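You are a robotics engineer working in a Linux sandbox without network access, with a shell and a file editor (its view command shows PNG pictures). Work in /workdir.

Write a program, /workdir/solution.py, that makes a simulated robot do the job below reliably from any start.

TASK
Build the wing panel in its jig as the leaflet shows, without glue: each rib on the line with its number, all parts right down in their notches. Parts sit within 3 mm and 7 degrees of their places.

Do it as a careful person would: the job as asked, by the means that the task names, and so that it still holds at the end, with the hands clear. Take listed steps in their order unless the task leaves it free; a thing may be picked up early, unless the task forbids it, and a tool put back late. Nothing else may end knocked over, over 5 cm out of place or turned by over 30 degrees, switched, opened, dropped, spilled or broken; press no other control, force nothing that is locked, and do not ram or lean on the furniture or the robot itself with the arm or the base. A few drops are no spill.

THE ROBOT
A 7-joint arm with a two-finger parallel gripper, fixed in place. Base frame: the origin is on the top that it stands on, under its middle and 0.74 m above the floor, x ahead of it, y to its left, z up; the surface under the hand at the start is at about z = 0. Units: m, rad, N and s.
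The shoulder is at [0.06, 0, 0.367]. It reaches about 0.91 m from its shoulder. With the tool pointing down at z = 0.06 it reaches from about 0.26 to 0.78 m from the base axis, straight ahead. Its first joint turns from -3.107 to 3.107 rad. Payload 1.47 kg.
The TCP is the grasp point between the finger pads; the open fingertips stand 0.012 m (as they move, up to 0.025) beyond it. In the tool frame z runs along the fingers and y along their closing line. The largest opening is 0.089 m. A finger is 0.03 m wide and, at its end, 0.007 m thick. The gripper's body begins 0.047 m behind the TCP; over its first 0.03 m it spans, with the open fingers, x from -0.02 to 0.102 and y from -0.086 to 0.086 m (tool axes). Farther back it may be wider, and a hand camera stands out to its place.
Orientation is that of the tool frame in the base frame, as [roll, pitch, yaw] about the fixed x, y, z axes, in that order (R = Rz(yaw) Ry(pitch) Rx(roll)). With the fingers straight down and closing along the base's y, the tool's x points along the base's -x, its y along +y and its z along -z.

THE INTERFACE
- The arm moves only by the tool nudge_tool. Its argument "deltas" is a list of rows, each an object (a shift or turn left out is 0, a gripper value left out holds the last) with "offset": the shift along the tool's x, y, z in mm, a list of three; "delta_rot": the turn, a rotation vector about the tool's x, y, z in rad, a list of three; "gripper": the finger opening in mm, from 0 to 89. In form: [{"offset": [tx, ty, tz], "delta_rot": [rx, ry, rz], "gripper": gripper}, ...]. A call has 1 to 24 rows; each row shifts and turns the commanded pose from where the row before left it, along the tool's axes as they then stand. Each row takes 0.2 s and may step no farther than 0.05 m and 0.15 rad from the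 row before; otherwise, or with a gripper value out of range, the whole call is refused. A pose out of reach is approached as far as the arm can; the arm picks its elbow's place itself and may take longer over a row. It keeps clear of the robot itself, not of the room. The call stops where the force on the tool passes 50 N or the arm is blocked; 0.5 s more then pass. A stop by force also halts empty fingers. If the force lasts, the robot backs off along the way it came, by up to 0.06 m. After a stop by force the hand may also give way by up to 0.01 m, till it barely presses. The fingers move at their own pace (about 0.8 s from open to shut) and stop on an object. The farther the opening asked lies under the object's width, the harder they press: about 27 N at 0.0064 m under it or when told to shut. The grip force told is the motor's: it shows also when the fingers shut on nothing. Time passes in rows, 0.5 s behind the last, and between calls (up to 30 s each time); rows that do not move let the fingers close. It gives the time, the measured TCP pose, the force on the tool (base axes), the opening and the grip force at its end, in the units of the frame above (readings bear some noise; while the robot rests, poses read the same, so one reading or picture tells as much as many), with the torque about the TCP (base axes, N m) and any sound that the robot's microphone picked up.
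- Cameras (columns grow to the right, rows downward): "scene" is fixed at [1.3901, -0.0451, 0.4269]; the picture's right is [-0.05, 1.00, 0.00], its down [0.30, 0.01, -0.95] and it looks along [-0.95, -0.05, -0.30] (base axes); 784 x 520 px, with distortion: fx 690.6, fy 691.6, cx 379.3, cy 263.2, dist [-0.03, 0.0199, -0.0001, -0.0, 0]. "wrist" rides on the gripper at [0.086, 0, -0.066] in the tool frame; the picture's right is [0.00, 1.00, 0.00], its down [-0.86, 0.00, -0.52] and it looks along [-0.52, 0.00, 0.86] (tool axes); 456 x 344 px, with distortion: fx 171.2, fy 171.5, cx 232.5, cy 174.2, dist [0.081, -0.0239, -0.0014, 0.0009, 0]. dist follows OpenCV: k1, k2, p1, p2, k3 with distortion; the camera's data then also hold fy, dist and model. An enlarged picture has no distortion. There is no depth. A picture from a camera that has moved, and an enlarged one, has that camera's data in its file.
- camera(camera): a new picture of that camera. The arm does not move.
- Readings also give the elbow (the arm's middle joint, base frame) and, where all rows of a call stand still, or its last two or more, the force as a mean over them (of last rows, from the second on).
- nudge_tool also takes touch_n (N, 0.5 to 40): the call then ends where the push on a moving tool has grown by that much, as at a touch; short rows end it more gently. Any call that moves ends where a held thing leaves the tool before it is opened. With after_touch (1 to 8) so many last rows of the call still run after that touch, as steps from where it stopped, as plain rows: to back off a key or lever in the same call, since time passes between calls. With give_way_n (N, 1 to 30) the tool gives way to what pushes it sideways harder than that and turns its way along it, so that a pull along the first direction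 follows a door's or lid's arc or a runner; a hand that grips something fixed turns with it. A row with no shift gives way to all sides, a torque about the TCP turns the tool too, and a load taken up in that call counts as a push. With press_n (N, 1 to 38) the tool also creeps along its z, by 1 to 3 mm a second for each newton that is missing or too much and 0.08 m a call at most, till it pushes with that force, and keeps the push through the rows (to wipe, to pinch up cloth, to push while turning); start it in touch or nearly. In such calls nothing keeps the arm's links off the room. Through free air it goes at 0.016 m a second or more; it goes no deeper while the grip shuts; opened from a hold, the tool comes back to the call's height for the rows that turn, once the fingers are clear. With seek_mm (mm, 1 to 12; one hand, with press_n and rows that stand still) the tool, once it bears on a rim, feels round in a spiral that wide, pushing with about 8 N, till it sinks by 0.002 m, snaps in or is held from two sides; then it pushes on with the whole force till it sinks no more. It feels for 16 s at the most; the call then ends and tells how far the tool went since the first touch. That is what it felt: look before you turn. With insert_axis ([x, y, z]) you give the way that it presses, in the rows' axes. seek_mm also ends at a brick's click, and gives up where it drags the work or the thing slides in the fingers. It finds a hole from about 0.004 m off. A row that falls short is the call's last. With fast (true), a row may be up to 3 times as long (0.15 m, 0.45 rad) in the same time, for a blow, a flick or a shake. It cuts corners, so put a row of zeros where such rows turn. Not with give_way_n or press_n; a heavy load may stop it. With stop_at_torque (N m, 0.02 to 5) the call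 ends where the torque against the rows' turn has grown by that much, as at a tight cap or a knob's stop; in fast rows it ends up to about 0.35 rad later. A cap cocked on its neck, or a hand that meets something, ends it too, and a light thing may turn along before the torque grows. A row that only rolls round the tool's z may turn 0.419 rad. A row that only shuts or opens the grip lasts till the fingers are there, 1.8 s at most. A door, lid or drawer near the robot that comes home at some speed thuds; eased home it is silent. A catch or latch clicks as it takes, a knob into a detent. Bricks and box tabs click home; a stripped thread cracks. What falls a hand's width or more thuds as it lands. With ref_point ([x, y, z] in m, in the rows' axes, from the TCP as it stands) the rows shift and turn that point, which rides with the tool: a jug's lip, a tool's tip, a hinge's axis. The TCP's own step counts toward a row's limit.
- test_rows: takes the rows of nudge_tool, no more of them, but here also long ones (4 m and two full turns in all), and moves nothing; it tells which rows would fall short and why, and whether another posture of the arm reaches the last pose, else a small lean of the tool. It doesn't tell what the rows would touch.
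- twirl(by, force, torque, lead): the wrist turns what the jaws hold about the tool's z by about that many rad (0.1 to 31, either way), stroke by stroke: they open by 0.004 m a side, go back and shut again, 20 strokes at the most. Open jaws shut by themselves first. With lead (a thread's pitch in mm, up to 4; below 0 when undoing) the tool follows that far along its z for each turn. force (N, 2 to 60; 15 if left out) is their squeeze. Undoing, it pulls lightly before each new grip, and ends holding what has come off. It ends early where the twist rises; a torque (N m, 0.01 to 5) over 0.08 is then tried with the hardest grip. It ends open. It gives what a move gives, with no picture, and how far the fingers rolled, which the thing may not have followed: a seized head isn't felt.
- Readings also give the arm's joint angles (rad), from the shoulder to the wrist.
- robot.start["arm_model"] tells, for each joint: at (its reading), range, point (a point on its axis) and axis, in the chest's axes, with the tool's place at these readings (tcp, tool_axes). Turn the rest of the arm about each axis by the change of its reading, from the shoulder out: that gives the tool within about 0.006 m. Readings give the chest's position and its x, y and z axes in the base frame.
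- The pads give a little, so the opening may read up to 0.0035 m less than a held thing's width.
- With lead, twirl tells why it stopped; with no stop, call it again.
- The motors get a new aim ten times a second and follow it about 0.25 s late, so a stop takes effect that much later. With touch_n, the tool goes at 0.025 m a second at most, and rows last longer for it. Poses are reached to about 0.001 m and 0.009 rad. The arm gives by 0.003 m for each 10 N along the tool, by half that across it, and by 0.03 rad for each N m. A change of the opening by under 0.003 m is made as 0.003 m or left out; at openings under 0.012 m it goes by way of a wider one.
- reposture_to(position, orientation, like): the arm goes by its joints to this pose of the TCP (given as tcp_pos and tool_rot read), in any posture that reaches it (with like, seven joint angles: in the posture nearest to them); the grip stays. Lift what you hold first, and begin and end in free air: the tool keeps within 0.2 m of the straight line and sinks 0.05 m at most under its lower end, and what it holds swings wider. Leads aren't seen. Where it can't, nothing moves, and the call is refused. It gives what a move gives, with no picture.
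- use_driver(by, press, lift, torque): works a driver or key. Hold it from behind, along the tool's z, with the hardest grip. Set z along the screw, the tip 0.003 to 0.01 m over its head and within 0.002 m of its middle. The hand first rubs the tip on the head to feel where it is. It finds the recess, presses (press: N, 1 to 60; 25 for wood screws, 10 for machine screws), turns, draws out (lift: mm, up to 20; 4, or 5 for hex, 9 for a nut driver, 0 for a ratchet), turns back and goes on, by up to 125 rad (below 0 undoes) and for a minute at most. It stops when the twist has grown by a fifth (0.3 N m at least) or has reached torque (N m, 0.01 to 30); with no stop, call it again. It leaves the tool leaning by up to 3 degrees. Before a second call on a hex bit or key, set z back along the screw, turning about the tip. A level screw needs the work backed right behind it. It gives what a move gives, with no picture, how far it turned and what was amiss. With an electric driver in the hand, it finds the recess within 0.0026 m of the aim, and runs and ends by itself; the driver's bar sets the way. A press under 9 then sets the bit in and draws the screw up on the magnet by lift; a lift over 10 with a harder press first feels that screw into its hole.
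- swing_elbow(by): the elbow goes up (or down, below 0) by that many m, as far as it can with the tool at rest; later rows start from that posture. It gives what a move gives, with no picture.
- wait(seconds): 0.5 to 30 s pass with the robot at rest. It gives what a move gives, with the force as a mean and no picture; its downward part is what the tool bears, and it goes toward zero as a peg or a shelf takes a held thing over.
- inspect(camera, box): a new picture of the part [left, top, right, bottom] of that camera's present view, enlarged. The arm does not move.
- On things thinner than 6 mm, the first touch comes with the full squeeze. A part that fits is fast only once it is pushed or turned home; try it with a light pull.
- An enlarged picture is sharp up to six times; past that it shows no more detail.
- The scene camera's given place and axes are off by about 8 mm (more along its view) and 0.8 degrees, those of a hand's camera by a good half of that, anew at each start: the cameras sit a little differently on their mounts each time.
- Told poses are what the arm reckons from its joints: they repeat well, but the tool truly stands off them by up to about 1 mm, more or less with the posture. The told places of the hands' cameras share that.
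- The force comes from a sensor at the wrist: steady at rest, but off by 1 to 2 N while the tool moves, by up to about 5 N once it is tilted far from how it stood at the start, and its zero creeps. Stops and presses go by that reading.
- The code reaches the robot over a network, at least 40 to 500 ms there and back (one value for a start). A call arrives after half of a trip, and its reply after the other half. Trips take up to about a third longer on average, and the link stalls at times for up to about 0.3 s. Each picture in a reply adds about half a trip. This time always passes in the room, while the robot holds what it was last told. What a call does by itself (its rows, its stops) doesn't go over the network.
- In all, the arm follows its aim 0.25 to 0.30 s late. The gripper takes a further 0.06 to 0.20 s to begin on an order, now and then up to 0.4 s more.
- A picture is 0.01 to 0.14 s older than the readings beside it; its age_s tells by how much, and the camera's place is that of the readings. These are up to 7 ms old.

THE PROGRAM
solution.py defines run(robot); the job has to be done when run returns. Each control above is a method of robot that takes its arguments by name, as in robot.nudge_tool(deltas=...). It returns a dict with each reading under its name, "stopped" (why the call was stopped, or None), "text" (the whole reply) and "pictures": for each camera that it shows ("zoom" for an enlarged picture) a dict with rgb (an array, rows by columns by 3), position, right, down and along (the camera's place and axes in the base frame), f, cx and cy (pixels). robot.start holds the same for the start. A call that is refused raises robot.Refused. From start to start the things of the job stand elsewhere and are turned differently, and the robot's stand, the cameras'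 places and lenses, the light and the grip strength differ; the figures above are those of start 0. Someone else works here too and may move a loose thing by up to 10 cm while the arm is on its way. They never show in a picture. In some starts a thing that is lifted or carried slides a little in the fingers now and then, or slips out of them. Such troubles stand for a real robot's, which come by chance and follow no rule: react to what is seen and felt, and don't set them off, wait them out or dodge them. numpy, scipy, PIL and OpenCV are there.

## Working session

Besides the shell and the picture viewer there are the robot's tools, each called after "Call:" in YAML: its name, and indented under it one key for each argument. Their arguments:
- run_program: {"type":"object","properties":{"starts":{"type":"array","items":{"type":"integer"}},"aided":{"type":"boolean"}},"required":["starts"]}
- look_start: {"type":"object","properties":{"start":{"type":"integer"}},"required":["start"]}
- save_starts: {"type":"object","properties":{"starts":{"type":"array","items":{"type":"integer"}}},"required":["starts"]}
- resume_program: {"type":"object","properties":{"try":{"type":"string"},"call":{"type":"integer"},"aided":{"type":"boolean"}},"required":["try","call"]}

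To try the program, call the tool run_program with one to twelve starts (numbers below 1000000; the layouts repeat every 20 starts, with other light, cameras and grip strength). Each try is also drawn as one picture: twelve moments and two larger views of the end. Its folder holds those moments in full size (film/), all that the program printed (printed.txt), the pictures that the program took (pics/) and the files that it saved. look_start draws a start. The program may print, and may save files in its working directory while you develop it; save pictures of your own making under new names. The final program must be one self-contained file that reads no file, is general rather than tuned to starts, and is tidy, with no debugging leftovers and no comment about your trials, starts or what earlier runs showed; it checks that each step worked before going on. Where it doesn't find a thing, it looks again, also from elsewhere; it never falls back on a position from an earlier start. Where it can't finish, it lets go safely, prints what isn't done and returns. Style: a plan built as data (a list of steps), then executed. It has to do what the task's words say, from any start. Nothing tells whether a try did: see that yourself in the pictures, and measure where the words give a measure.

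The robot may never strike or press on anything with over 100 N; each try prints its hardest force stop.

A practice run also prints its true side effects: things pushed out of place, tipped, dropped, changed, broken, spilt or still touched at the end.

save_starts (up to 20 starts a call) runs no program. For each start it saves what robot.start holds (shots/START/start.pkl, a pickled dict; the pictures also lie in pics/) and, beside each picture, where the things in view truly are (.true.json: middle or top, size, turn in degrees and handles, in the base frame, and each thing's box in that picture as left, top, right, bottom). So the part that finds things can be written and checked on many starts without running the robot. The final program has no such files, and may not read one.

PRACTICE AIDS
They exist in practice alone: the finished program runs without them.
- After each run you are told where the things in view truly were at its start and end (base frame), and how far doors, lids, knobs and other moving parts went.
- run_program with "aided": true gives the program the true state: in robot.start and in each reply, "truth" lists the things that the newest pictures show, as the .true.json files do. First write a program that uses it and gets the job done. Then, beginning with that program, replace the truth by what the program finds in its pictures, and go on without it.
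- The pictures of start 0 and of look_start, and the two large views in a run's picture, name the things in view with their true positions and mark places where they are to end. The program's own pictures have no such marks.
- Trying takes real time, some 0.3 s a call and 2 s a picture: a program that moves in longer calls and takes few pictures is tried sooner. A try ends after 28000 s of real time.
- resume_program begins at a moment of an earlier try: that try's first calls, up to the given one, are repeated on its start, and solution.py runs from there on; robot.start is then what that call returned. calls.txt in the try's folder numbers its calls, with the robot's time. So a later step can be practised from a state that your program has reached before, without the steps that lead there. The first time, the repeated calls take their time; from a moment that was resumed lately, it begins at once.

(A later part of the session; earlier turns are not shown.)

```bash
cd /workdir && ls && wc -l src/*.py && cat mk.sh && cat src/dev_log.py
```

```text
body.py
cal0.py
cal1.py
cal2.py
dev.py
ed.py
lib0.py
mk.sh
mkdrop.sh
mkres.py
mkstrips.sh
mont.py
off.py
pics
rollsim.py
rollsim2.py
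runs
shots
sm.py
sol_dev.py
solution.py
src
start0
t.py
t1.py
t10.py
t11.py
t12.py
t13.py
t14.py
t15.py
t16.py
t17.py
t18.py
t19.py
t2.py
t20.py
t21.py
t22.py
t23.py
t24.py
t25.py
t3.py
t4.py
t5.py
t6.py
t7.py
t8.py
t9.py
tmp
v.py
  252 src/a_geom.py
  261 src/b_vision.py
  163 src/c_arm.py
   28 src/d_cal.py
   32 src/dev_collect.py
   28 src/dev_drop.py
   47 src/dev_log.py
  136 src/e_find.py
  236 src/f_bench.py
  509 src/g_build.py
 1692 total
cd /workdir; cat src/[a-z]_*.py src/dev_log.py > solution.py; python3 -c "import solution"


# ---- development only
import pickle, time
_SHOTS=[];_TRUTH={};_ELB=[];_TEXT=[];_ROBOT=[None];_N=[0]
def log(*a):
    _TEXT.append('[%d] '%_N[0]+' '.join(str(x) for x in a))
_shoot=Arm.shoot
def shoot(self,camera,points=None):
    s=_shoot(self,camera,points)
    _SHOTS.append((_N[0],camera.name,dict(position=s.told[:3,3],right=s.told[:3,0],down=s.told[:3,1],along=s.told[:3,2],f=s.f,cx=s.centre[0],cy=s.centre[1]),self.at,self.opening))
    return s
Arm.shoot=shoot
class _Robot:
    def __init__(s,r): s.r=r;s.start=r.start;s.Refused=r.Refused
    def __getattr__(s,n):
        def call(**k):
            _N[0]+=1
            rep=getattr(s.r,n)(**k)
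            if rep.get('truth'): _TRUTH[_N[0]]=rep['truth']
            extra=[l for l in str(rep.get('text','')).split('\n') if 'sound' in l.lower() or 'hear' in l.lower()]
            if 'elbow' in rep: _ELB.append((_N[0],*rep['tcp_pos'],*rep['elbow'],*rep['joint angles'],*rep['wrist_force'],rep['opening'],rep['time_s']))
            if rep.get('stopped') or extra: log('    ~',n,rep.get('stopped'),extra)
            return rep
        return call
_run=run
_B=[]
_init=Builder.__init__
def _new(self,robot): _init(self,robot);_B.append(self)
Builder.__init__=_new
_FIRST={}
_install=Builder.install
def _inst(self,part):
    try: return _install(self,part)
    finally:
        for p in self.parts:
            if p.pose is not None and not p.done: _FIRST.setdefault(p.name,p.pose)
Builder.install=_inst
def run(robot):
    np.set_printoptions(suppress=True,linewidth=200)
    try: _run(_Robot(robot))
    except Exception as e:
        import traceback;log(traceback.format_exc());print('EXC',repr(e))
    finally:
        b=_B[0]
        open('log.txt','w').write('\n'.join(_TEXT)+'\n')
        pickle.dump(dict(first={p.name:_FIRST.get(p.name) for p in b.parts},truth=_TRUTH,shots=_SHOTS,elb=_ELB,jig=b.bench.jig,cams={c.name:(c.mount,c.gains,{k:v for k,v in c.lens.items()}) for c in (b.arm.wrist,b.arm.scene)},parts={p.name:p.pose for p in b.parts}),open('log.pkl','wb'))
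```

```bash
cd /workdir && cat src/g_build.py
```

```text
# ---------------------------------------------------------------- handling parts

SPARE = 14 * MM             # how much wider than a part the fingers open
HOVER = 0.04                # over a part or its seat
CARRYING_HEIGHT = 0.09      # of the TCP
STRIP_HOVER = 0.03          # strips, which roll and bounce if they fall, are kept lower:
STRIP_CLEARANCE = 0.044     # their lowest corner just clears the ribs
ROLLING_PLACE = frame((0, 71 * MM, 0), (0, 0, SWEEP))      # on the plan, between the blocks
ROLLING_LEAN = 0.73
ROLLING_STROKE = ((11, 0), (23, 0), (35, 5), (37, 20))      # onward and up, in mm
RIB_GRIP = -25 * MM         # behind the spar notches
TOLERANCE = 3 * MM
IN_HAND = [0.005, 0.5 * MM, 0.005, 0.005, 0.1, 0.005]      # how a held part may have slid


def hover_of(part):
    return HOVER if part.is_rib else STRIP_HOVER


class Grasp:
    """A pose of the tool astride a part, which stands upright in the given axes.

    The pads meet it at a place along it, with the fingertips so far above its underside.
    """

    def __init__(self, part, axes, above, place, way, pitch, lean):
        points = carry(inverse(axes) @ part.pose, part.shape.points)
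        section = points[np.abs(points[:, 0] - place) < 15 * MM]
        low, high = section.min(0), section.max(0)
        self.width = round(high[1] - low[1], 4)
        turned = frame(turn=(lean, 0, 0)) @ pointing_down((0, 0, 0), way) @ frame(turn=(0, pitch, 0))
        pads = carry(turned, (0, 0, fingertip_depth(self.width) - 8 * MM))
        lowest = carry(turned, hand(self.width + SPARE).corners)[:, 2].min()
        middle = (place - pads[0], (low[1] + high[1]) / 2 - pads[1], low[2] + above - lowest)
        self.tool = axes @ frame(middle) @ turned
        upward = (axes @ frame(turn=(lean, 0, 0)))[:3, 2]
        self.hover = leaned_into_reach(frame(upward * hover_of(part)) @ self.tool)
        self.depth = high[2] - low[2] - above


def twist(pose, way):
    """How far the hand's last joint is turned when the hand is lined up with the pose."""
    return abs(wrapped(heading_of(pose) + way - bearing_of(pose[:3, 3])))


def plainest_first(poses, best_place, places, pitches, leans):
    """All options (place, way, pitch, lean) for a grasp that serves at each of the poses."""
    twists = {way: max(twist(pose, way) for pose in poses) for way in (0, np.pi)}

    def cost(option):
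        place, way, pitch, lean = option
        return (60 * abs(place - best_place) + 0.3 * twists[way] + 5 * (twists[way] > 2.9)
                + abs(pitch) + 10 * abs(lean))

    return sorted(itertools.product(places, twists, pitches, leans), key=cost)


def squared_up(part, held):
    """The part's pose in the tool's frame once the pads lie flat on its sides."""
    pads = np.array([0, 0, fingertip_depth(part.width) - 8 * MM])
    side = held[:3, 1] * np.sign(held[1, 1])
    turned = frame(pads, np.cross(side, (0, 1, 0))) @ frame(-pads) @ held
    return frame((0, -carry(turned, part.middle)[1], 0)) @ turned


def levelled(part):
    """Level axes at a part, with x along it."""
    return frame(part.pose[:3, 3], (0, 0, heading_of(part.pose)))


def roll_of(part):
    """By how much a part is rolled about its length; upside down counts as a positive roll."""
    return wrapped(np.arctan2(part.pose[2, 1], part.pose[2, 2]) - np.pi / 4) + np.pi / 4


def resting(part, pose, height):
    """The pose, raised or lowered until the part's lowest corner is at that height."""
    return raised(pose, height - carry(pose, part.shape.corners)[:, 2].min())


def balance_point(part):
    """The place along a part of its centre of mass."""
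    volumes = [ConvexHull(solid).volume for solid in part.shape.solids]
    return np.average([solid[:, 0].mean() for solid in part.shape.solids], weights=volumes)


class Builder:
    """Takes parts from where they lie and sets them into the jig."""

    def __init__(self, robot):
        self.arm = Arm(robot)
        self.parts = kit()
        self.bench = Bench(self.arm, self.parts)
        self.in_hand = None         # the part in the fingers,
        self.held = None            # its pose in the tool's frame,
        self.taken_from = None      # and its pose before it was taken
        self.bad_grasps = []
        self.built = 0              # how many of the parts have been seated so far

    def can_work_at(self, part, tool, width, spare=SPARE):
        """Whether the arm gets there, with the fingers, open or shut, clear of all but the part."""
        if not (in_reach(tool) and in_reach(raised(tool, HOVER))) or any(
                np.linalg.norm((tool - bad)[:3, 3]) < 7 * MM for bad in self.bad_grasps):
            return False
        bench, back = self.bench, inverse(tool)
        points = np.vstack([carry(back @ pose, shape.points)
                            for shape, pose in bench.known(but=part) + [(BLOCKS, bench.jig)]])
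        points = points[np.linalg.norm(points, axis=1) < 0.09]
        return not any(hand(opening).holds(points, 0.8 * MM).any()
                       for opening in (width, width + spare))

    def seating_grasp(self, part):
        """The plainest grasp that serves both for taking the part and for seating it, or None."""
        seat = self.bench.seat_of(part)
        if part.is_rib:
            above, options = 4 * MM, plainest_first(
                (part.pose, seat), RIB_GRIP, RIB_GRIP + np.arange(-10, 11) * 4 * MM,
                np.arange(-3, 4) * 0.15, np.arange(-14, 15) * 0.02)
        else:
            above, options = 2 * MM, plainest_first(
                (part.pose, seat), 0, np.arange(-40, 41) * 3 * MM, [0], [0])
        for option in options:
            grasp = Grasp(part, part.pose, above, *option)
            if self.can_work_at(part, grasp.tool, grasp.width):
                held = squared_up(part, inverse(grasp.tool) @ part.pose)
                if self.can_work_at(part, seat @ inverse(held), grasp.width):
                    log('  grasp', np.round(option, 3))
                    return grasp
        return None

    def tipping_grasp(self, part):
        """A grasp on the edges of a rib that lies flat, at its balance point, or None."""
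        if not part.is_rib or abs(part.pose[2, 1]) < 0.995:
            return None
        axes = levelled(part)
        way = 0 if part.pose[:3, 2] @ axes[:3, 1] > 0 else np.pi
        grasp = Grasp(part, axes, 0, balance_point(part), way, 0, 0)
        usable = twist(axes, way) < 2.9 and self.can_work_at(part, grasp.tool, grasp.width)
        return grasp if usable else None

    def rolling_grasp(self, part):
        """A shallow grasp on an edge strip that does not lie on its underside, or None."""
        if part.is_rib or part.is_spar or abs(roll_of(part)) < 0.7:
            return None
        axes = part.pose @ frame(turn=(-roll_of(part), 0, 0))
        places = np.arange(-10, 11) * 4 * MM
        for option in plainest_first((axes, self.rolling_pose(part, 0)), 0, places, [0], [0]):
            grasp = Grasp(part, axes, 7.6 * MM, *option)
            if self.can_work_at(part, grasp.tool, grasp.width):
                return grasp
        return None

    def rolling_pose(self, part, lean):
        """A pose on the plan for such a strip, in which a lean to the front brings its top up."""
        jig, roll = self.bench.jig, roll_of(part)
        pose = (jig @ ROLLING_PLACE @ frame(turn=(lean, 0, 0)) @ frame(turn=(0, 0, np.pi * (roll > 0)))
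                @ frame(turn=(roll, 0, 0)) @ frame(-part.middle))
        return resting(part, pose, jig[2, 3])

    def any_grasp(self, part):
        """The plainest grasp from above on a part that may lie in any way, or None."""
        axes = levelled(part)
        places = np.arange(part.low[0] + 8 * MM, part.high[0] - 8 * MM, 5 * MM) * np.hypot(*part.pose[:2, 0])
        options = plainest_first([axes], balance_point(part), places, np.arange(-3, 4) * 0.15,
                                 np.arange(-5, 6) * 0.04)
        for above in np.array([0, 2, 5, 10]) * MM if part.is_rib else [0.3 * part.high[2]]:
            for option in options:
                grasp = Grasp(part, axes, above - abs(option[3]) * 0.04, *option)
                if grasp.depth > 2 * MM and self.can_work_at(part, grasp.tool, grasp.width):
                    log('  any grasp', above, np.round(option, 3))
                    return grasp
        return None

    def approach(self, part, grasp):
        """Brings the open fingers over the part, and makes sure that it is still there."""
        arm = self.arm
        arm.travel(grasp.hover, CARRYING_HEIGHT, opening=grasp.width + SPARE)
        shot = arm.shoot(arm.wrist, room_round(part, part.pose))
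        seen, edges = fit([shot], [part.shape], part.pose, [3 * MM] * 3 + [0.003, 0.003, 0.02],
                          (3, 1.5, 1), self.bench.known(but=part))
        log('  hover', round(agreement(edges), 2), np.round(step_between(part.pose, seen) / MM, 1))
        if agreement(edges) < 0.6 or apart(part, seen, part.pose) > 3 * MM:
            raise Trouble(f'the {part.name} is no longer where it was')

    def take(self, part, grasp, fallen=False):
        """Takes the part up. Beside a fallen part the fingers feel their way down to whatever
        it lies on."""
        arm = self.arm
        self.approach(part, grasp)
        if fallen:
            arm.go(raised(grasp.tool, grasp.depth + 8 * MM))
            astride = arm.press_down(raised(grasp.tool, MM), 3) < grasp.depth - 2.5 * MM
            arm.follow([raised(arm.aim, MM)])
        else:
            astride = arm.follow([grasp.tool], touch_n=8)
        if not astride:
            self.bad_grasps.append(grasp.tool)
            raise Trouble(f'the fingers met something on their way to the {part.name}')
        arm.grip(0)
        log('  shut', arm.opening, np.round(step_between(grasp.tool, arm.at) / MM, 1), arm.force)
        self.in_hand, self.held, self.taken_from = part, inverse(arm.at) @ part.pose, part.pose
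        part.home = part.pose if part.home is None else part.home
        part.pose, part.done = None, False
        if not self.holds() or (not fallen and abs(arm.opening - part.width) > 3 * MM):
            self.bad_grasps.append(grasp.tool)
            self.let_go(self.taken_from)
            raise Trouble(f'the fingers did not close on the {part.name}')
        if not fallen:
            self.held = squared_up(part, self.held)
        if not arm.follow([grasp.hover], stride=0.008):
            raise Trouble(arm.stopped)

    def holds(self):
        return self.in_hand is not None and self.arm.opening > SHUT

    def carry_to(self, tool):
        """Carries what is held to a pose of the tool; a long strip is turned in the open."""
        arm, part, height = self.arm, self.in_hand, CARRYING_HEIGHT
        if not part.is_rib:
            height = resting(part, arm.aim @ self.held, STRIP_CLEARANCE).dot(inverse(self.held))[2, 3]
            if abs(wrapped(heading_of(tool) - heading_of(arm.aim))) > 0.5:
                open_space = (*carry(self.bench.jig, (0, -0.1, 0))[:2], height)
                for turned in (arm.aim, tool):
                    arm.travel(pointing_down(open_space, heading_of(turned)), height)
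        arm.travel(tool, height)
        if not self.holds():
            raise Trouble(f'the {part.name} has slipped out of the fingers')

    def carry_over(self, pose):
        """Carries what is held until it hovers over the pose."""
        self.carry_to(raised(pose @ inverse(self.held), hover_of(self.in_hand)))

    def lower(self, pose, firm):
        """Lowers the held part to the pose, pressing no harder than firm; tells if it got there."""
        put = pose @ inverse(self.held)
        self.arm.go(raised(put, hover_of(self.in_hand)))
        return self.arm.press_down(put, firm) < 3 * MM

    def let_go(self, pose=None):
        """Opens the fingers and draws them up from the part, which should be at the pose."""
        arm, part = self.arm, self.in_hand
        arm.grip(arm.opening + SPARE)
        part.pose, part.left_at, self.in_hand = pose, arm.at[:3, 3], None
        arm.go(arm.lifted_to(arm.aim[2, 3] + HOVER))

    def lay_down(self, pose):
        self.carry_over(pose)
        self.lower(pose, 4)
        self.let_go(pose)

    def look_in_hand(self, doubt):
        """Takes the cameras' word for how the part is held, if it has slid by more than the doubt."""
        arm, bench, part = self.arm, self.bench, self.in_hand
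        shots = [arm.shoot(arm.wrist, carry(arm.at, box((0, 0.11), (-0.02, 0.02), (0.005,)))),
                 *bench.from_afar(room_round(part, arm.at @ self.held, 0.03))]
        best, seen = 0.45, self.held
        for tilt, slide in itertools.product((0, -0.12, 0.12, -0.3, 0.3), (0, 6, 12, 18)):
            guess = arm.at @ frame((0, 0, slide * MM), (0, tilt, 0)) @ self.held
            for reaches in ((1.5, 1, 1), (3, 1.5, 1, 1), (6, 4, 2.5, 1.5, 1, 1)):
                pose, edges = fit(shots, [part.shape], guess, IN_HAND, reaches, bench.known())
                merit = agreement(edges, inner=1) - 0.002 * slide - 0.1 * abs(tilt)
                if merit > best:
                    best, seen = merit, squared_up(part, inverse(arm.at) @ pose)
            if best > 0.7:
                break
        log('  in hand', round(best, 2), tilt, slide, np.round(step_between(self.held, seen) / MM, 1))
        if apart(part, seen, self.held) > doubt:
            self.held = seen

    def seat(self, part, grasp):
        """Takes the part to its seat, presses it lightly home and lets go."""
        seat = self.bench.seat_of(part)
        self.take(part, grasp)
        for doubt in (2 * MM, 0, 0):
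            self.carry_over(seat)
            self.look_in_hand(doubt)
            if self.lower(seat, 13):
                self.let_go(seat)
                return
            log('  JAM')
        self.lay_down(self.taken_from)
        self.look_over()
        raise Trouble(f'the {part.name} met something on its way down')

    def laying_place(self, part):
        """Level axes on a free surface for a part that lies awkwardly."""
        bench = self.bench
        if not part.is_rib and not any(other.done for other in self.parts[2:]):
            spot = bench.jig @ ROLLING_PLACE
        elif not part.is_rib and part.home is not None:
            spot = part.home
        else:
            spot = bench.clear_spot(part)
        if not part.is_rib and spot[:3, 0] @ part.pose[:3, 0] < 0:
            spot = spot @ frame(turn=(0, 0, np.pi))
        return spot @ frame((-part.middle[0], 0, 0))

    def fetch(self, part, grasp):
        """Lays a part that lies awkwardly where there is room round it."""
        spot = self.laying_place(part)
        pose = resting(part, spot @ inverse(levelled(part)) @ part.pose, spot[2, 3])
        self.take(part, grasp, fallen=True)
        self.lay_down(pose)

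    def way_out(self, part, axes):
        """How far a strip has to go along x of the axes for the fingers to get at its end, or None."""
        way = min((0, np.pi), key=functools.partial(twist, axes))
        grasp = Grasp(part, axes, 0.3 * part.high[2], part.high[0] - 9 * MM, way, 0, 0)
        for far in np.arange(10, 80, 2) * MM:
            if all(self.can_work_at(part, frame(shift * axes[:3, 0]) @ grasp.tool, grasp.width)
                   for shift in (far - 3 * MM, far + 3 * MM)):
                return far
        return None

    def pushing_stroke(self, part, axes, far):
        """Poses in which the shut fingertips push a strip so far along x of the axes, or None."""
        points = carry(inverse(axes) @ part.pose, part.shape.points)
        end = points[points[:, 0] < points[:, 0].min() + 15 * MM]
        low, high = end.min(0), end.max(0)
        way = min((0, np.pi), key=functools.partial(twist, axes))
        for height, aside in itertools.product(np.arange(low[2] + 2 * MM, high[2] - 2 * MM, MM),
                                               np.array([0, 2, -2, 4, -4, 6, -6]) * MM):
            tcp = (low[0] - 15 * MM, (low[1] + high[1]) / 2 + aside, height + fingertip_depth(0))
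            stroke = [axes @ frame((shift, 0, 0)) @ pointing_down(tcp, way)
                      for shift in np.linspace(-5 * MM, far, 4)]
            if all(self.can_work_at(part, tool, 0, spare=0) for tool in stroke):
                log('  push', np.round(tcp, 3), far)
                return stroke
        return None

    def push_out(self, part):
        """Pushes a hemmed-in strip along its length, so that one end stands free of its neighbours."""
        arm = self.arm
        both_ways = (levelled(part) @ frame(turn=(0, 0, turn)) for turn in (0, np.pi))
        ways_out = [(far, axes) for axes in both_ways if (far := self.way_out(part, axes))]
        for far, axes in sorted(ways_out, key=lambda way_out: way_out[0]):
            if stroke := self.pushing_stroke(part, axes, far):
                arm.travel(raised(stroke[0], HOVER), CARRYING_HEIGHT, opening=0)
                if arm.follow(stroke, touch_n=5):
                    part.pose = frame(far * axes[:3, 0]) @ part.pose
                else:
                    self.bad_grasps.append(stroke[0])
                arm.go(arm.lifted_to(CARRYING_HEIGHT))
                return
        raise Trouble(f'the fingers cannot get at the {part.name}')

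    def roll_over(self, part, grasp):
        """Rolls an edge strip by a quarter turn. It is leaned onto one corner and drawn along the
        plan; on the way the fingers open a little, and the upper one pushes it over that corner."""
        arm, onward = self.arm, -(self.bench.jig @ ROLLING_PLACE)[:3, 1]
        level, leaned = (self.rolling_pose(part, lean) for lean in (0, ROLLING_LEAN))
        self.take(part, grasp, fallen=True)
        self.carry_over(level)
        self.lower(leaned, 3)
        stroke = [frame((far * onward + (0, 0, high)) * MM) @ arm.aim for far, high in ROLLING_STROKE]
        arm.follow(stroke, arm.opening + 3.5 * MM, opening_row=2)
        self.let_go()

    def stand_up(self, part, grasp):
        """Stands a flat rib up. Held by its edges with the hand turned just past level, it tips
        onto the lower pad as the fingers open, and they then close on its faces."""
        arm, spot = self.arm, self.bench.clear_spot(part)
        self.take(part, grasp, fallen=True)
        self.carry_to(pointing_down(TIPPING_PLACE, 0))
        for angle in np.radians(np.arange(101, 110, 2)):
            arm.go(pointing_down(TIPPING_PLACE, 0) @ frame(turn=(angle, 0, 0)))
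            arm.grip(arm.opening + 4 * MM)
            arm.grip(0)
            log('  tipped', np.degrees(angle), arm.opening)
            if arm.opening < 8 * MM:
                break
        put = pointing_down(spot[:3, 3] + (0, 0, fingertip_depth(part.width)), heading_of(spot))
        arm.go(pointing_down(TIPPING_PLACE, 0), raised(put, HOVER), raised(put, 0.015))
        arm.press_down(put, 3)
        arm.follow([raised(arm.aim, MM)])
        arm.grip(arm.opening + 8 * MM)      # it drops the last bit, and is set straight again
        arm.grip(0)
        self.let_go()

    def is_seated(self, part):
        seat = self.bench.seat_of(part)
        if part.is_spar and part.pose[:3, 0] @ seat[:3, 0] < 0:
            part.pose = part.pose @ frame(turn=(0, 0, np.pi))
        log('  misfit', round(apart(part, part.pose, seat) / MM, 1))
        return apart(part, part.pose, seat) < TOLERANCE

    def install(self, part):
        """Looks at the part and brings it a step nearer to its seat, until it sits there."""
        log(part.name)
        for _ in range(6):
            self.bench.locate(part)
            part.done = self.is_seated(part)
            if part.done:
                self.built = max(self.built, self.parts.index(part) + 1)
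                self.bad_grasps.clear()
                return
            log('  roll', round(np.degrees(roll_of(part))), np.round(carry(inverse(self.bench.jig) @ part.pose, part.middle) / MM))
            self.uncover(part)
            if part.pose[2, 2] > 0.94 and (grasp := self.seating_grasp(part)):
                self.seat(part, grasp)
            elif grasp := self.tipping_grasp(part):
                self.stand_up(part, grasp)
            elif grasp := self.rolling_grasp(part):
                self.roll_over(part, grasp)
            elif grasp := self.any_grasp(part):
                self.fetch(part, grasp)
            elif part.is_rib:
                self.make_room(part)
            else:
                self.push_out(part)
        raise Trouble(f'the {part.name} does not come to sit right')

    def take_back(self, part):
        """Takes a seated part back to where it first lay."""
        self.bench.locate(part)
        if not (grasp := self.seating_grasp(part)):
            raise Trouble(f'the fingers cannot get at the {part.name}')
        self.take(part, grasp)
        self.lay_down(part.home)

    def uncover(self, part):
        """Takes off the parts that were built over this one."""
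        for later in self.parts[:self.parts.index(part):-1]:
            if later.done and not (later.is_rib and part.is_rib):
                self.take_back(later)

    def make_room(self, part):
        """Takes out the seated rib that stands closest beside a part that cannot be grasped."""
        def gap(other):
            return np.abs(carry(inverse(other.pose) @ part.pose, part.shape.points)[:, 1]).min()

        ribs = [other for other in self.parts if other.is_rib and other.done]
        if not ribs or min(map(gap, ribs)) > 0.02:
            raise Trouble(f'the fingers cannot get at the {part.name}')
        self.take_back(min(ribs, key=gap))

    def look_over(self):
        """Checks that the parts that have been seated still sit right, and seats them again if not."""
        bench, shots = self.bench, []
        for line in (-0.02, 0.07):
            shots += bench.close_ups(carry(bench.jig, [(-0.165, line, 0.01), (0.165, line, 0.01)]), 0.055)
        shots += bench.from_afar(carry(bench.jig, RIM.corners))
        for part in self.parts:
            if part.done:
                pose, edges = fit(shots, [part.shape], part.pose, LOOSE, (3, 1.5, 1, 1), bench.known(but=part))
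                log('  over', part.name, round(agreement(edges), 2), round(agreement(edges, 1), 2), round(apart(part, pose, bench.seat_of(part)) / MM, 1))
                part.done = agreement(edges) > 0.5 and apart(part, pose, bench.seat_of(part)) < TOLERANCE + MM
        for part in self.parts[:self.built]:
            if not part.done:
                self.install(part)

    def clear_hand(self):
        """Puts back what is still held, or else sets it down where it is; lifts the hand clear."""
        arm = self.arm
        if self.holds():
            with contextlib.suppress(Trouble):
                self.lay_down(self.taken_from)
        with contextlib.suppress(Trouble):
            if self.holds():
                arm.follow([raised(arm.aim, 0.03 - arm.aim[2, 3])], stride=0.005, touch_n=4)
                self.let_go()
            if self.in_hand:
                self.in_hand.left_at, self.in_hand = arm.at[:3, 3], None
            arm.go(arm.lifted_to(LOOKING_HEIGHT))


# ---------------------------------------------------------------- the plan

TRIES = 5


def make_plan(builder):
    """The steps of the job, as pairs of a name and an action."""
    plan = [('find the jig', builder.bench.find_jig), ('measure the jig', builder.bench.measure_jig)]
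    stages = {'strips': builder.parts[:3], 'ribs': builder.parts[3:-1], 'panel': builder.parts[-1:]}
    for stage, parts in stages.items():
        plan += [(f'seat the {part.name}', functools.partial(builder.install, part)) for part in parts]
        plan.append((f'look the {stage} over', builder.look_over))
    return plan


def carry_out(builder, name, action):
    """Tries a step a few times, and tells whether it is done."""
    for _ in range(TRIES):
        try:
            action()
            return True
        except Trouble as trouble:
            log('TROUBLE', trouble)
            print(f'Trying to {name}: {trouble}.')
            builder.clear_hand()
    return False


def execute(builder, plan):
    while plan and carry_out(builder, *plan[0]):
        plan.pop(0)
    builder.clear_hand()
    if plan:
        print('Not done:', '; '.join(name for name, _ in plan) + '.')
    else:
        print('The wing panel is built.')


def run(robot):
    builder = Builder(robot)
    execute(builder, make_plan(builder))
```

```bash
cd /workdir && cat src/a_geom.py src/c_arm.py src/d_cal.py
```

```text
"""Builds the wing panel in its jig.

Lengths are in metres, save the drawings of the jig and the parts, which are in
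millimetres. Poses are 4 x 4 matrices. The jig's frame lies on the plan, in the
middle of the spar's line: x runs from rib 1 to rib 8, y toward the trailing
edge, z up. Every part has x along its length and z = 0 at its underside.
"""
import contextlib
import functools
import itertools

import cv2
import numpy as np
from scipy import ndimage
from scipy.spatial import ConvexHull
from scipy.spatial.transform import Rotation

MM = 0.001


# ---------------------------------------------------------------- poses

def frame(position=(0, 0, 0), turn=(0, 0, 0)):
    """The pose with this position and this rotation vector."""
    pose = np.eye(4)
    pose[:3, :3] = Rotation.from_rotvec(turn).as_matrix()
    pose[:3, 3] = position
    return pose


def inverse(pose):
    return np.linalg.inv(pose)


def carry(pose, points):
    """Points given in a pose's frame, in the frame that the pose is given in."""
    return np.asarray(points, float) @ pose[:3, :3].T + pose[:3, 3]


def step_between(start, end):
    """Shift and rotation vector from one pose to another, in the first one's axes."""
    step = inverse(start) @ end
    return np.r_[step[:3, 3], Rotation.from_matrix(step[:3, :3]).as_rotvec()]


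def stepped(pose, step):
    return pose @ frame(step[:3], step[3:])


def raised(pose, height):
    return frame((0, 0, height)) @ pose


def heading_of(pose):
    return np.arctan2(pose[1, 0], pose[0, 0])


def wrapped(angle):
    return (angle + np.pi) % (2 * np.pi) - np.pi


def unit(vectors):
    return vectors / np.maximum(np.linalg.norm(vectors, axis=-1, keepdims=True), 1e-12)


def pointing_down(position, heading):
    """The tool's pose with the fingers straight down and its x along the heading."""
    return frame(position, (0, 0, heading)) @ frame(turn=(np.pi, 0, 0))


# ---------------------------------------------------------------- shapes

class Shape:
    """A union of convex solids, each given by its corners in millimetres."""

    def __init__(self, solids, colour=None):
        self.colour = colour
        self.solids = [np.asarray(corners, float) * MM for corners in solids]
        self.corners = np.vstack(self.solids)
        hulls = [ConvexHull(corners) for corners in self.solids]
        faces = [np.unique(hull.equations.round(7), axis=0) for hull in hulls]
        most = max(map(len, faces))
        self.planes = np.array([np.resize(planes, (most, 4)) for planes in faces])
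        if colour:
            self.sample_edges(hulls)

    def sample_edges(self, hulls):
        """Points along the outer edges, with each one's direction and two face normals."""
        samples = []
        for hull in hulls:
            for i, neighbours in enumerate(hull.neighbors):
                for j in neighbours[neighbours > i]:
                    normals = hull.equations[[i, j], :3]
                    if normals[0] @ normals[1] > 0.9999:
                        continue
                    a, b = hull.points[np.intersect1d(hull.simplices[i], hull.simplices[j])]
                    length = np.linalg.norm(b - a)
                    if length < 2.5 * MM:
                        continue
                    count = int(max(2.2 * np.sqrt(length / MM), length / (5 * MM)))
                    for share in (np.arange(count) + 1) / (count + 1):
                        samples.append((a + share * (b - a), (b - a) / length, *normals))
        samples = np.array(samples)
        exposed = np.ones(len(samples), bool)
        for own, other in ((2, 3), (3, 2)):
            normal = samples[:, own]
            inward = unit(normal * np.sum(normal * samples[:, other], 1, keepdims=True)
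                          - samples[:, other])
            exposed &= ~self.holds(samples[:, 0] + (0.2 * inward + 0.05 * normal) * MM)
        samples = samples[exposed]
        self.points, self.tangents, self.normals = samples[:, 0], samples[:, 1], samples[:, 2:]

    def heights(self, points):
        """How far each point lies outside each face of each solid."""
        return np.einsum('ni,spi->nsp', points, self.planes[..., :3]) + self.planes[..., 3]

    def holds(self, points, margin=0.0):
        return (self.heights(points).max(2) < margin).any(1)

    def cuts(self, pose, starts, ends):
        """Which of the segments pass through the shape at that pose."""
        first, last = (self.heights(carry(inverse(pose), points)) for points in (starts, ends))
        with np.errstate(divide='ignore', invalid='ignore'):
            share = first / (first - last)
        enter = np.where(last < first, share, 0).max(2)
        leave = np.where(last > first, share, 1).min(2)
        beside = ((first > 0) & (last > 0)).any(2)
        return ((enter < leave) & ~beside).any(1)


def box(xs, ys, zs):
    return list(itertools.product(xs, ys, zs))


# ---------------------------------------------------------------- the kit

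RIB_LINES = (np.arange(8) - 3.5) * 42
HALF_SPAN = 161
LEADING_LINE = -42.5
TRAILING_LINE = 94.7
SWEEP = np.arctan(-0.1396)
TOP_SPAR_HEIGHT = 17
PLAN_HEIGHT = 12 * MM
TEETH = list(zip(np.r_[-HALF_SPAN, RIB_LINES + 2.45], np.r_[RIB_LINES - 2.45, HALF_SPAN]))


def tooth(span, ys, tops):
    """The wood between two notches of an edge strip; its upper corners are eased."""
    return [corner for y, top in zip(ys, tops) for x, ease in zip(span, (1.5, -1.5))
            for corner in ((x, y, 0), (x, y, top - 1.5), (x + ease, y, top))]


def leading_edge():
    nose = [(-6.5, 0), (0.5, 0), (0.5, 14), (-2.5, 13), (-5.2, 11), (-6.5, 8)]
    body = [(x, y, z) for x in (-HALF_SPAN, HALF_SPAN) for y, z in nose]
    return Shape([body] + [tooth(span, (0.5, 6.5), (14, 14)) for span in TEETH], 'wood')


def trailing_edge():
    body = [(x, y, z) for x in (-HALF_SPAN, HALF_SPAN)
            for y, top in ((-0.5, 11), (6.5, 9.5)) for z in (0, top)]
    solids = [body] + [tooth(span, (-6.5, -0.5), (11, 11)) for span in TEETH]
    sweep_back = np.array([[1, 0, 0], [np.tan(SWEEP), 1, 0], [0, 0, 1]])
    to_own_axes = frame(turn=(0, 0, -SWEEP))[:3, :3] @ sweep_back
    return Shape([np.array(solid) @ to_own_axes.T for solid in solids], 'wood')


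def spar():
    return Shape([box((-HALF_SPAN, HALF_SPAN), (-4, 4), (0, 8))], 'wood')


def rib(number):
    """x runs from the spar notches toward the nose."""
    tail = -78.2 - (7 - number) * 5.86
    front = [(4.4, 1.3), (5.7, 0), (40.1, 0), (41.4, 1.3), (41.4, 13.5), (32.3, 18.8),
             (19.7, 23.4), (5.9, 25), (4.4, 23.5)]
    web = [(-4.4, 8.2), (4.4, 8.2), (4.4, 17), (-4.4, 17)]
    rear = [(-4.4, 1.3), (-5.7, 0), (tail + 1.3, 0), (tail, 1.3), (tail, 11.2),
            (tail * 2 / 3, 18.2), (tail * 0.3, 23.5), (-5.9, 25), (-4.4, 23.5)]
    return Shape([[(x, y, z) for x, z in outline for y in (-2, 2)]
                  for outline in (front, web, rear)], 'wood')


def jig_blocks():
    """The red blocks that hold the strips; the side toward the strip is eased."""
    def block(place, turn, half_length, width, height):
        section = [(0, 0), (width, 0), (width, height), (2, height), (0, height - 2)]
        corners = [(x, y, z) for x in (-half_length, half_length) for y, z in section]
        return carry(frame((*place, 0), (0, 0, turn)), corners)

    blocks = []
    for line, half, sweep in ((LEADING_LINE, 6.5, 0), (0, 4, 0), (TRAILING_LINE, 6.5, SWEEP)):
        for end in (-1, 1):
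            for side in (-1, 1):
                place = (126 * end, line + 126 * end * np.tan(sweep) + side * (half + 0.45))
                blocks.append(block(place, sweep + (side < 0) * np.pi, 7, 6, 5))
            place = (161.5 * end, line + 165 * end * np.tan(sweep))
            blocks.append(block(place, -end * np.pi / 2, half, 7, 6))
    return Shape(blocks, 'red')


BLOCKS = jig_blocks()
LINES = Shape([box((x - 1, x + 1), (-36, TRAILING_LINE - 6.5 + x * np.tan(SWEEP)), (-0.02, 0))
               for x in RIB_LINES], 'blue')
RIM = Shape([box(xs, ys, (-12, -0.1)) for xs, ys in (
    ((-185, 185), (-59, -52)), ((-185, 185), (127.5, 134)),
    ((-185, -178), (-59, 134)), ((178, 185), (-59, 134)))], 'wood')


def fingertip_depth(opening):
    """How far the fingertips stand beyond the TCP; they swing out as they close."""
    return np.sqrt(0.055 ** 2 - (opening / 2 - 0.009) ** 2) - 0.030


@functools.lru_cache(maxsize=32)
def hand(opening):
    """The gripper in the tool's frame."""
    pad, tip = opening / 2 / MM, fingertip_depth(opening) / MM
    solids = [box((-45, 45), (-65, 65), (-150, -47))]
    for side in (-1, 1):
        solids += [box((-15, 15), (side * pad, side * (pad + 7)), (tip - 8, tip)),
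                   box((-15, 15), (side * pad, side * (pad + 14)), (tip - 50, tip - 8)),
                   [(x, side * y, z) for x in (-18, 18) for y, z in
                    ((pad, tip - 42), (pad + 22, tip - 42), (pad + 54, -42), (0, -50))]]
    return Shape(solids)


class Part:
    """A part of the kit: its shape, its seat in the jig, and where it was last seen."""

    def __init__(self, name, shape, seat):
        self.name, self.shape, self.seat = name, shape, seat
        self.low, self.high = shape.corners.min(0), shape.corners.max(0)
        self.length = self.high[0] - self.low[0]
        self.middle = (self.low + self.high) / 2
        self.width = self.high[1] - self.low[1]
        self.is_rib, self.is_spar = 'rib' in name, 'spar' in name
        self.pose = None
        self.home = None            # its pose before it was first taken
        self.left_at = None         # where the hand last let go of it, or lost it
        self.done = False


def kit():
    """The parts, in the order in which the leaflet builds them."""
    spruce = spar()
    return [Part('leading edge', leading_edge(), frame((0, LEADING_LINE * MM, 0))),
            Part('lower spar', spruce, frame()),
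            Part('trailing edge', trailing_edge(), frame((0, TRAILING_LINE * MM, 0), (0, 0, SWEEP))),
            *(Part(f'rib {i + 1}', rib(i + 1), frame((x * MM, 0, 0), (0, 0, -np.pi / 2)))
              for i, x in enumerate(RIB_LINES)),
            Part('top spar', spruce, frame((0, 0, TOP_SPAR_HEIGHT * MM)))]


# ---------------------------------------------------------------- the arm

SHOULDER = np.array([0.06, 0, 0.367])
WRIST_OFFSET = (0.247, 0.076)       # of the wrist from the TCP: along the tool and across it
STRETCH = (0.185, 0.642)            # the usable distances from the shoulder to the wrist
SHUT = 1.5 * MM                     # the fingers hold nothing at a smaller opening
GIVE = (0.15 * MM, 0.3 * MM)        # of the arm for each newton: across the tool and along it


class Trouble(Exception):
    """Something did not go as planned; the step may be tried again."""


def in_reach(pose):
    arm = pose[:3, 3] - SHOULDER
    along = arm @ pose[:3, 2]
    across = np.sqrt(max(arm @ arm - along ** 2, 0))
    return STRETCH[0] <= np.hypot(along - WRIST_OFFSET[0], across - WRIST_OFFSET[1]) <= STRETCH[1]


def bearing_of(position):
    return np.arctan2(position[1] - SHOULDER[1], position[0] - SHOULDER[0])


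def leaned_into_reach(pose):
    """The pose, leaned toward or away from the robot as little as brings it into reach."""
    bearing = bearing_of(pose[:3, 3])
    axis = pose[:3, :3].T @ (np.sin(bearing), -np.cos(bearing), 0)
    for lean in sorted(np.arange(-60, 61) / 100, key=abs):
        if in_reach(pose @ frame(turn=axis * lean)):
            return pose @ frame(turn=axis * lean)
    return pose


def drawn_into_reach(pose):
    """The pose, shifted toward or away from the robot as little as brings it into easy reach."""
    bearing = bearing_of(pose[:3, 3])
    for shift in sorted(np.arange(-80, 81) / 200, key=abs):
        shifted = frame((shift * np.cos(bearing), shift * np.sin(bearing), 0)) @ pose
        if in_reach(shifted) and np.linalg.norm((shifted[:3, 3] - SHOULDER)[:2]) > 0.26:
            return shifted
    return pose


def way_between(start, end):
    """Poses along a straight line; the hand turns the way round that its last joint allows."""
    ends = []
    for pose in (start, end):
        bearing = bearing_of(pose[:3, 3])
        heading = bearing + wrapped(heading_of(pose) - bearing)
        lean = step_between(inverse(pose), inverse(pointing_down(pose[:3, 3], heading)))[3:]
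        ends.append(np.r_[pose[:3, 3], heading, lean])
    change = ends[1] - ends[0]
    count = int(max(np.linalg.norm(change[:3]) / 0.04, np.linalg.norm(change[3:]) / 0.13)) + 1
    stops = (ends[0] + change * i / count for i in range(1, count))
    return [leaned_into_reach(frame(stop[:3], stop[4:]) @ pointing_down((0, 0, 0), stop[3]))
            for stop in stops] + [end]


class Arm:
    """Moves the tool by poses, and takes pictures."""

    def __init__(self, robot):
        self.robot = robot
        self.note(robot.start)
        self.aim = self.at          # the pose that the next row starts from
        pictures = robot.start['pictures']
        self.wrist, self.scene = (Camera(name, pictures[name]) for name in ('wrist', 'scene'))
        self.wrist_on_tool = inverse(self.at) @ told_pose(pictures['wrist'])

    def call(self, control, **arguments):
        try:
            return getattr(self.robot, control)(**arguments)
        except self.robot.Refused as refusal:
            self.aim = self.at
            raise Trouble(str(refusal)) from refusal

    def note(self, reply):
        self.at = frame(reply['tcp_pos'], Rotation.from_euler('xyz', reply['tool_rot']).as_rotvec())
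        self.opening = reply['opening']
        self.force = np.array(reply['wrist_force'])
        self.joints = reply['joint angles']
        self.stopped = reply['stopped']

    def follow(self, poses, opening=None, stride=0.045, opening_row=0, **options):
        """Goes through the poses. Tells whether it got through without being stopped."""
        rows = []
        for pose in poses:
            step = step_between(self.aim, pose)
            count = int(max(np.linalg.norm(step[:3]) / stride, np.linalg.norm(step[3:]) / 0.145)) + 1
            for i in range(count):
                turned = Rotation.from_rotvec(step[3:] * i / count).inv().apply(step[:3])
                rows.append({'offset': (turned / count / MM).tolist(),
                             'delta_rot': (step[3:] / count).tolist()})
            self.aim = pose
        if opening is not None:
            rows[opening_row]['gripper'] = opening / MM
        for first in range(0, len(rows), 24):
            self.note(self.call('nudge_tool', deltas=rows[first:first + 24], **options))
            if self.stopped:
                self.aim = self.at
                return False
        return True

    def go(self, *poses, opening=None):
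        """Moves through free air, and makes sure that it has arrived."""
        for _ in range(3):
            stops = [self.aim, *poses]
            way = [pose for pair in zip(stops, stops[1:]) for pose in way_between(*pair)]
            if not self.follow(way, opening):
                raise Trouble(self.stopped)
            miss = step_between(self.at, self.aim)
            if np.linalg.norm(miss[:3]) < 2.5 * MM and np.linalg.norm(miss[3:]) < 0.02:
                return
            self.aim, poses = self.at, poses[-1:]
        raise Trouble('the arm did not get where it was sent')

    def lifted_to(self, height):
        """The present pose, or that above it at the height if that is higher."""
        return leaned_into_reach(raised(self.aim, max(height - self.aim[2, 3], 0)))

    def travel(self, pose, height, opening=None):
        """Goes up to at least that height, across, and down to the pose."""
        height = max(height, pose[2, 3])
        self.go(self.lifted_to(height), leaned_into_reach(raised(pose, height - pose[2, 3])), pose,
                opening=opening)

    def grip(self, opening):
        self.follow([self.aim], opening)

    def press_down(self, pose, firm):
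        """Goes straight down until it bears lightly at the pose, or with the firm force before
        that, and yields to what guides it sideways. Tells by how much it has stayed too high."""
        idle, self.aim = self.force, self.at
        self.follow([raised(pose, self.at[2, 3] - pose[2, 3] - 3 * MM), raised(pose, MM)],
                    stride=0.003, touch_n=min(firm, 8))
        for _ in range(15):
            push, gap = self.force - idle, self.at[2, 3] - pose[2, 3]
            log('  ease', np.round((self.at - pose)[:3, 3] / MM, 1), np.round(push, 1))
            if push[2] > (3 if gap < MM else firm) or gap < -2.5 * MM or self.opening < SHUT:
                break
            self.follow([frame((*(push[:2] * GIVE[0]), -2 * MM)) @ self.aim], stride=0.0021)
        self.follow([raised(self.aim, max(push[2] - 1, 0) * GIVE[1])])
        return gap

    def raise_elbow(self, position, heading):
        """Goes to a pose in free air, in the plain posture with the elbow straight up."""
        bearing = bearing_of(position)
        like = [bearing, 0.3, 0, 2, 0, 1, wrapped(bearing - heading)]
        self.note(self.call('reposture_to', position=list(position), like=like,
                            orientation=[np.pi, 0, heading]))
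        self.aim = self.at

    def shoot(self, camera, points=None):
        """A picture of the given points, enlarged as far as they allow."""
        part = [0, 0, *camera.lens['rgb'].shape[1::-1]]
        if points is not None:
            told = self.at @ self.wrist_on_tool if camera is self.wrist else told_pose(camera.lens)
            part = camera.box_round(told, points)
        picture = self.call('inspect', camera=camera.name, box=part)['pictures']['zoom']
        return Shot(camera, picture, self.at, self.opening)


# ---------------------------------------------------------------- calibration

JIG_MARKS = (BLOCKS, LINES)


def balance_white(shot, jig):
    """Sets the camera's gains so that the plan's paper is grey."""
    grid = box(np.linspace(-150, 150, 30), np.linspace(-30, 90, 12), (0,))
    pixels = shot.project(carry(jig, np.array(grid) * MM))[0]
    paper = np.median(sample(shot.raw, pixels[None, shot.within(pixels)])[0], axis=0)
    shot.camera.gains = paper.mean() / paper


def calibrate(shots, jig, jig_spread):
    """Finds the mount of the shots' camera from the marks on the jig; gives the jig's pose
    and how well its blocks agree with the shots."""
    camera, prior, edges = shots[0].camera, jig, []
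    for shot in shots:
        seen = best_shift(shot, BLOCKS, jig, 0.035)
        seen = fit([shot], [BLOCKS], seen, [0.01] * 3 + [0.015] * 3, (7, 5, 3))[0]
        edges += fit([shot], JIG_MARKS, seen, [0.005] * 3 + [0.01] * 3, (3, 2, 1))[1]
        jig = adjust(jig, prior, jig_spread, edges, camera, rounds=10)
    for reach in (2, 1, 1):
        edges = [Edges(shot, shape, jig, reach * MM) for shot in shots for shape in JIG_MARKS]
        jig = adjust(jig, prior, jig_spread, edges, camera)
    return jig, agreement(edges[::2])
```

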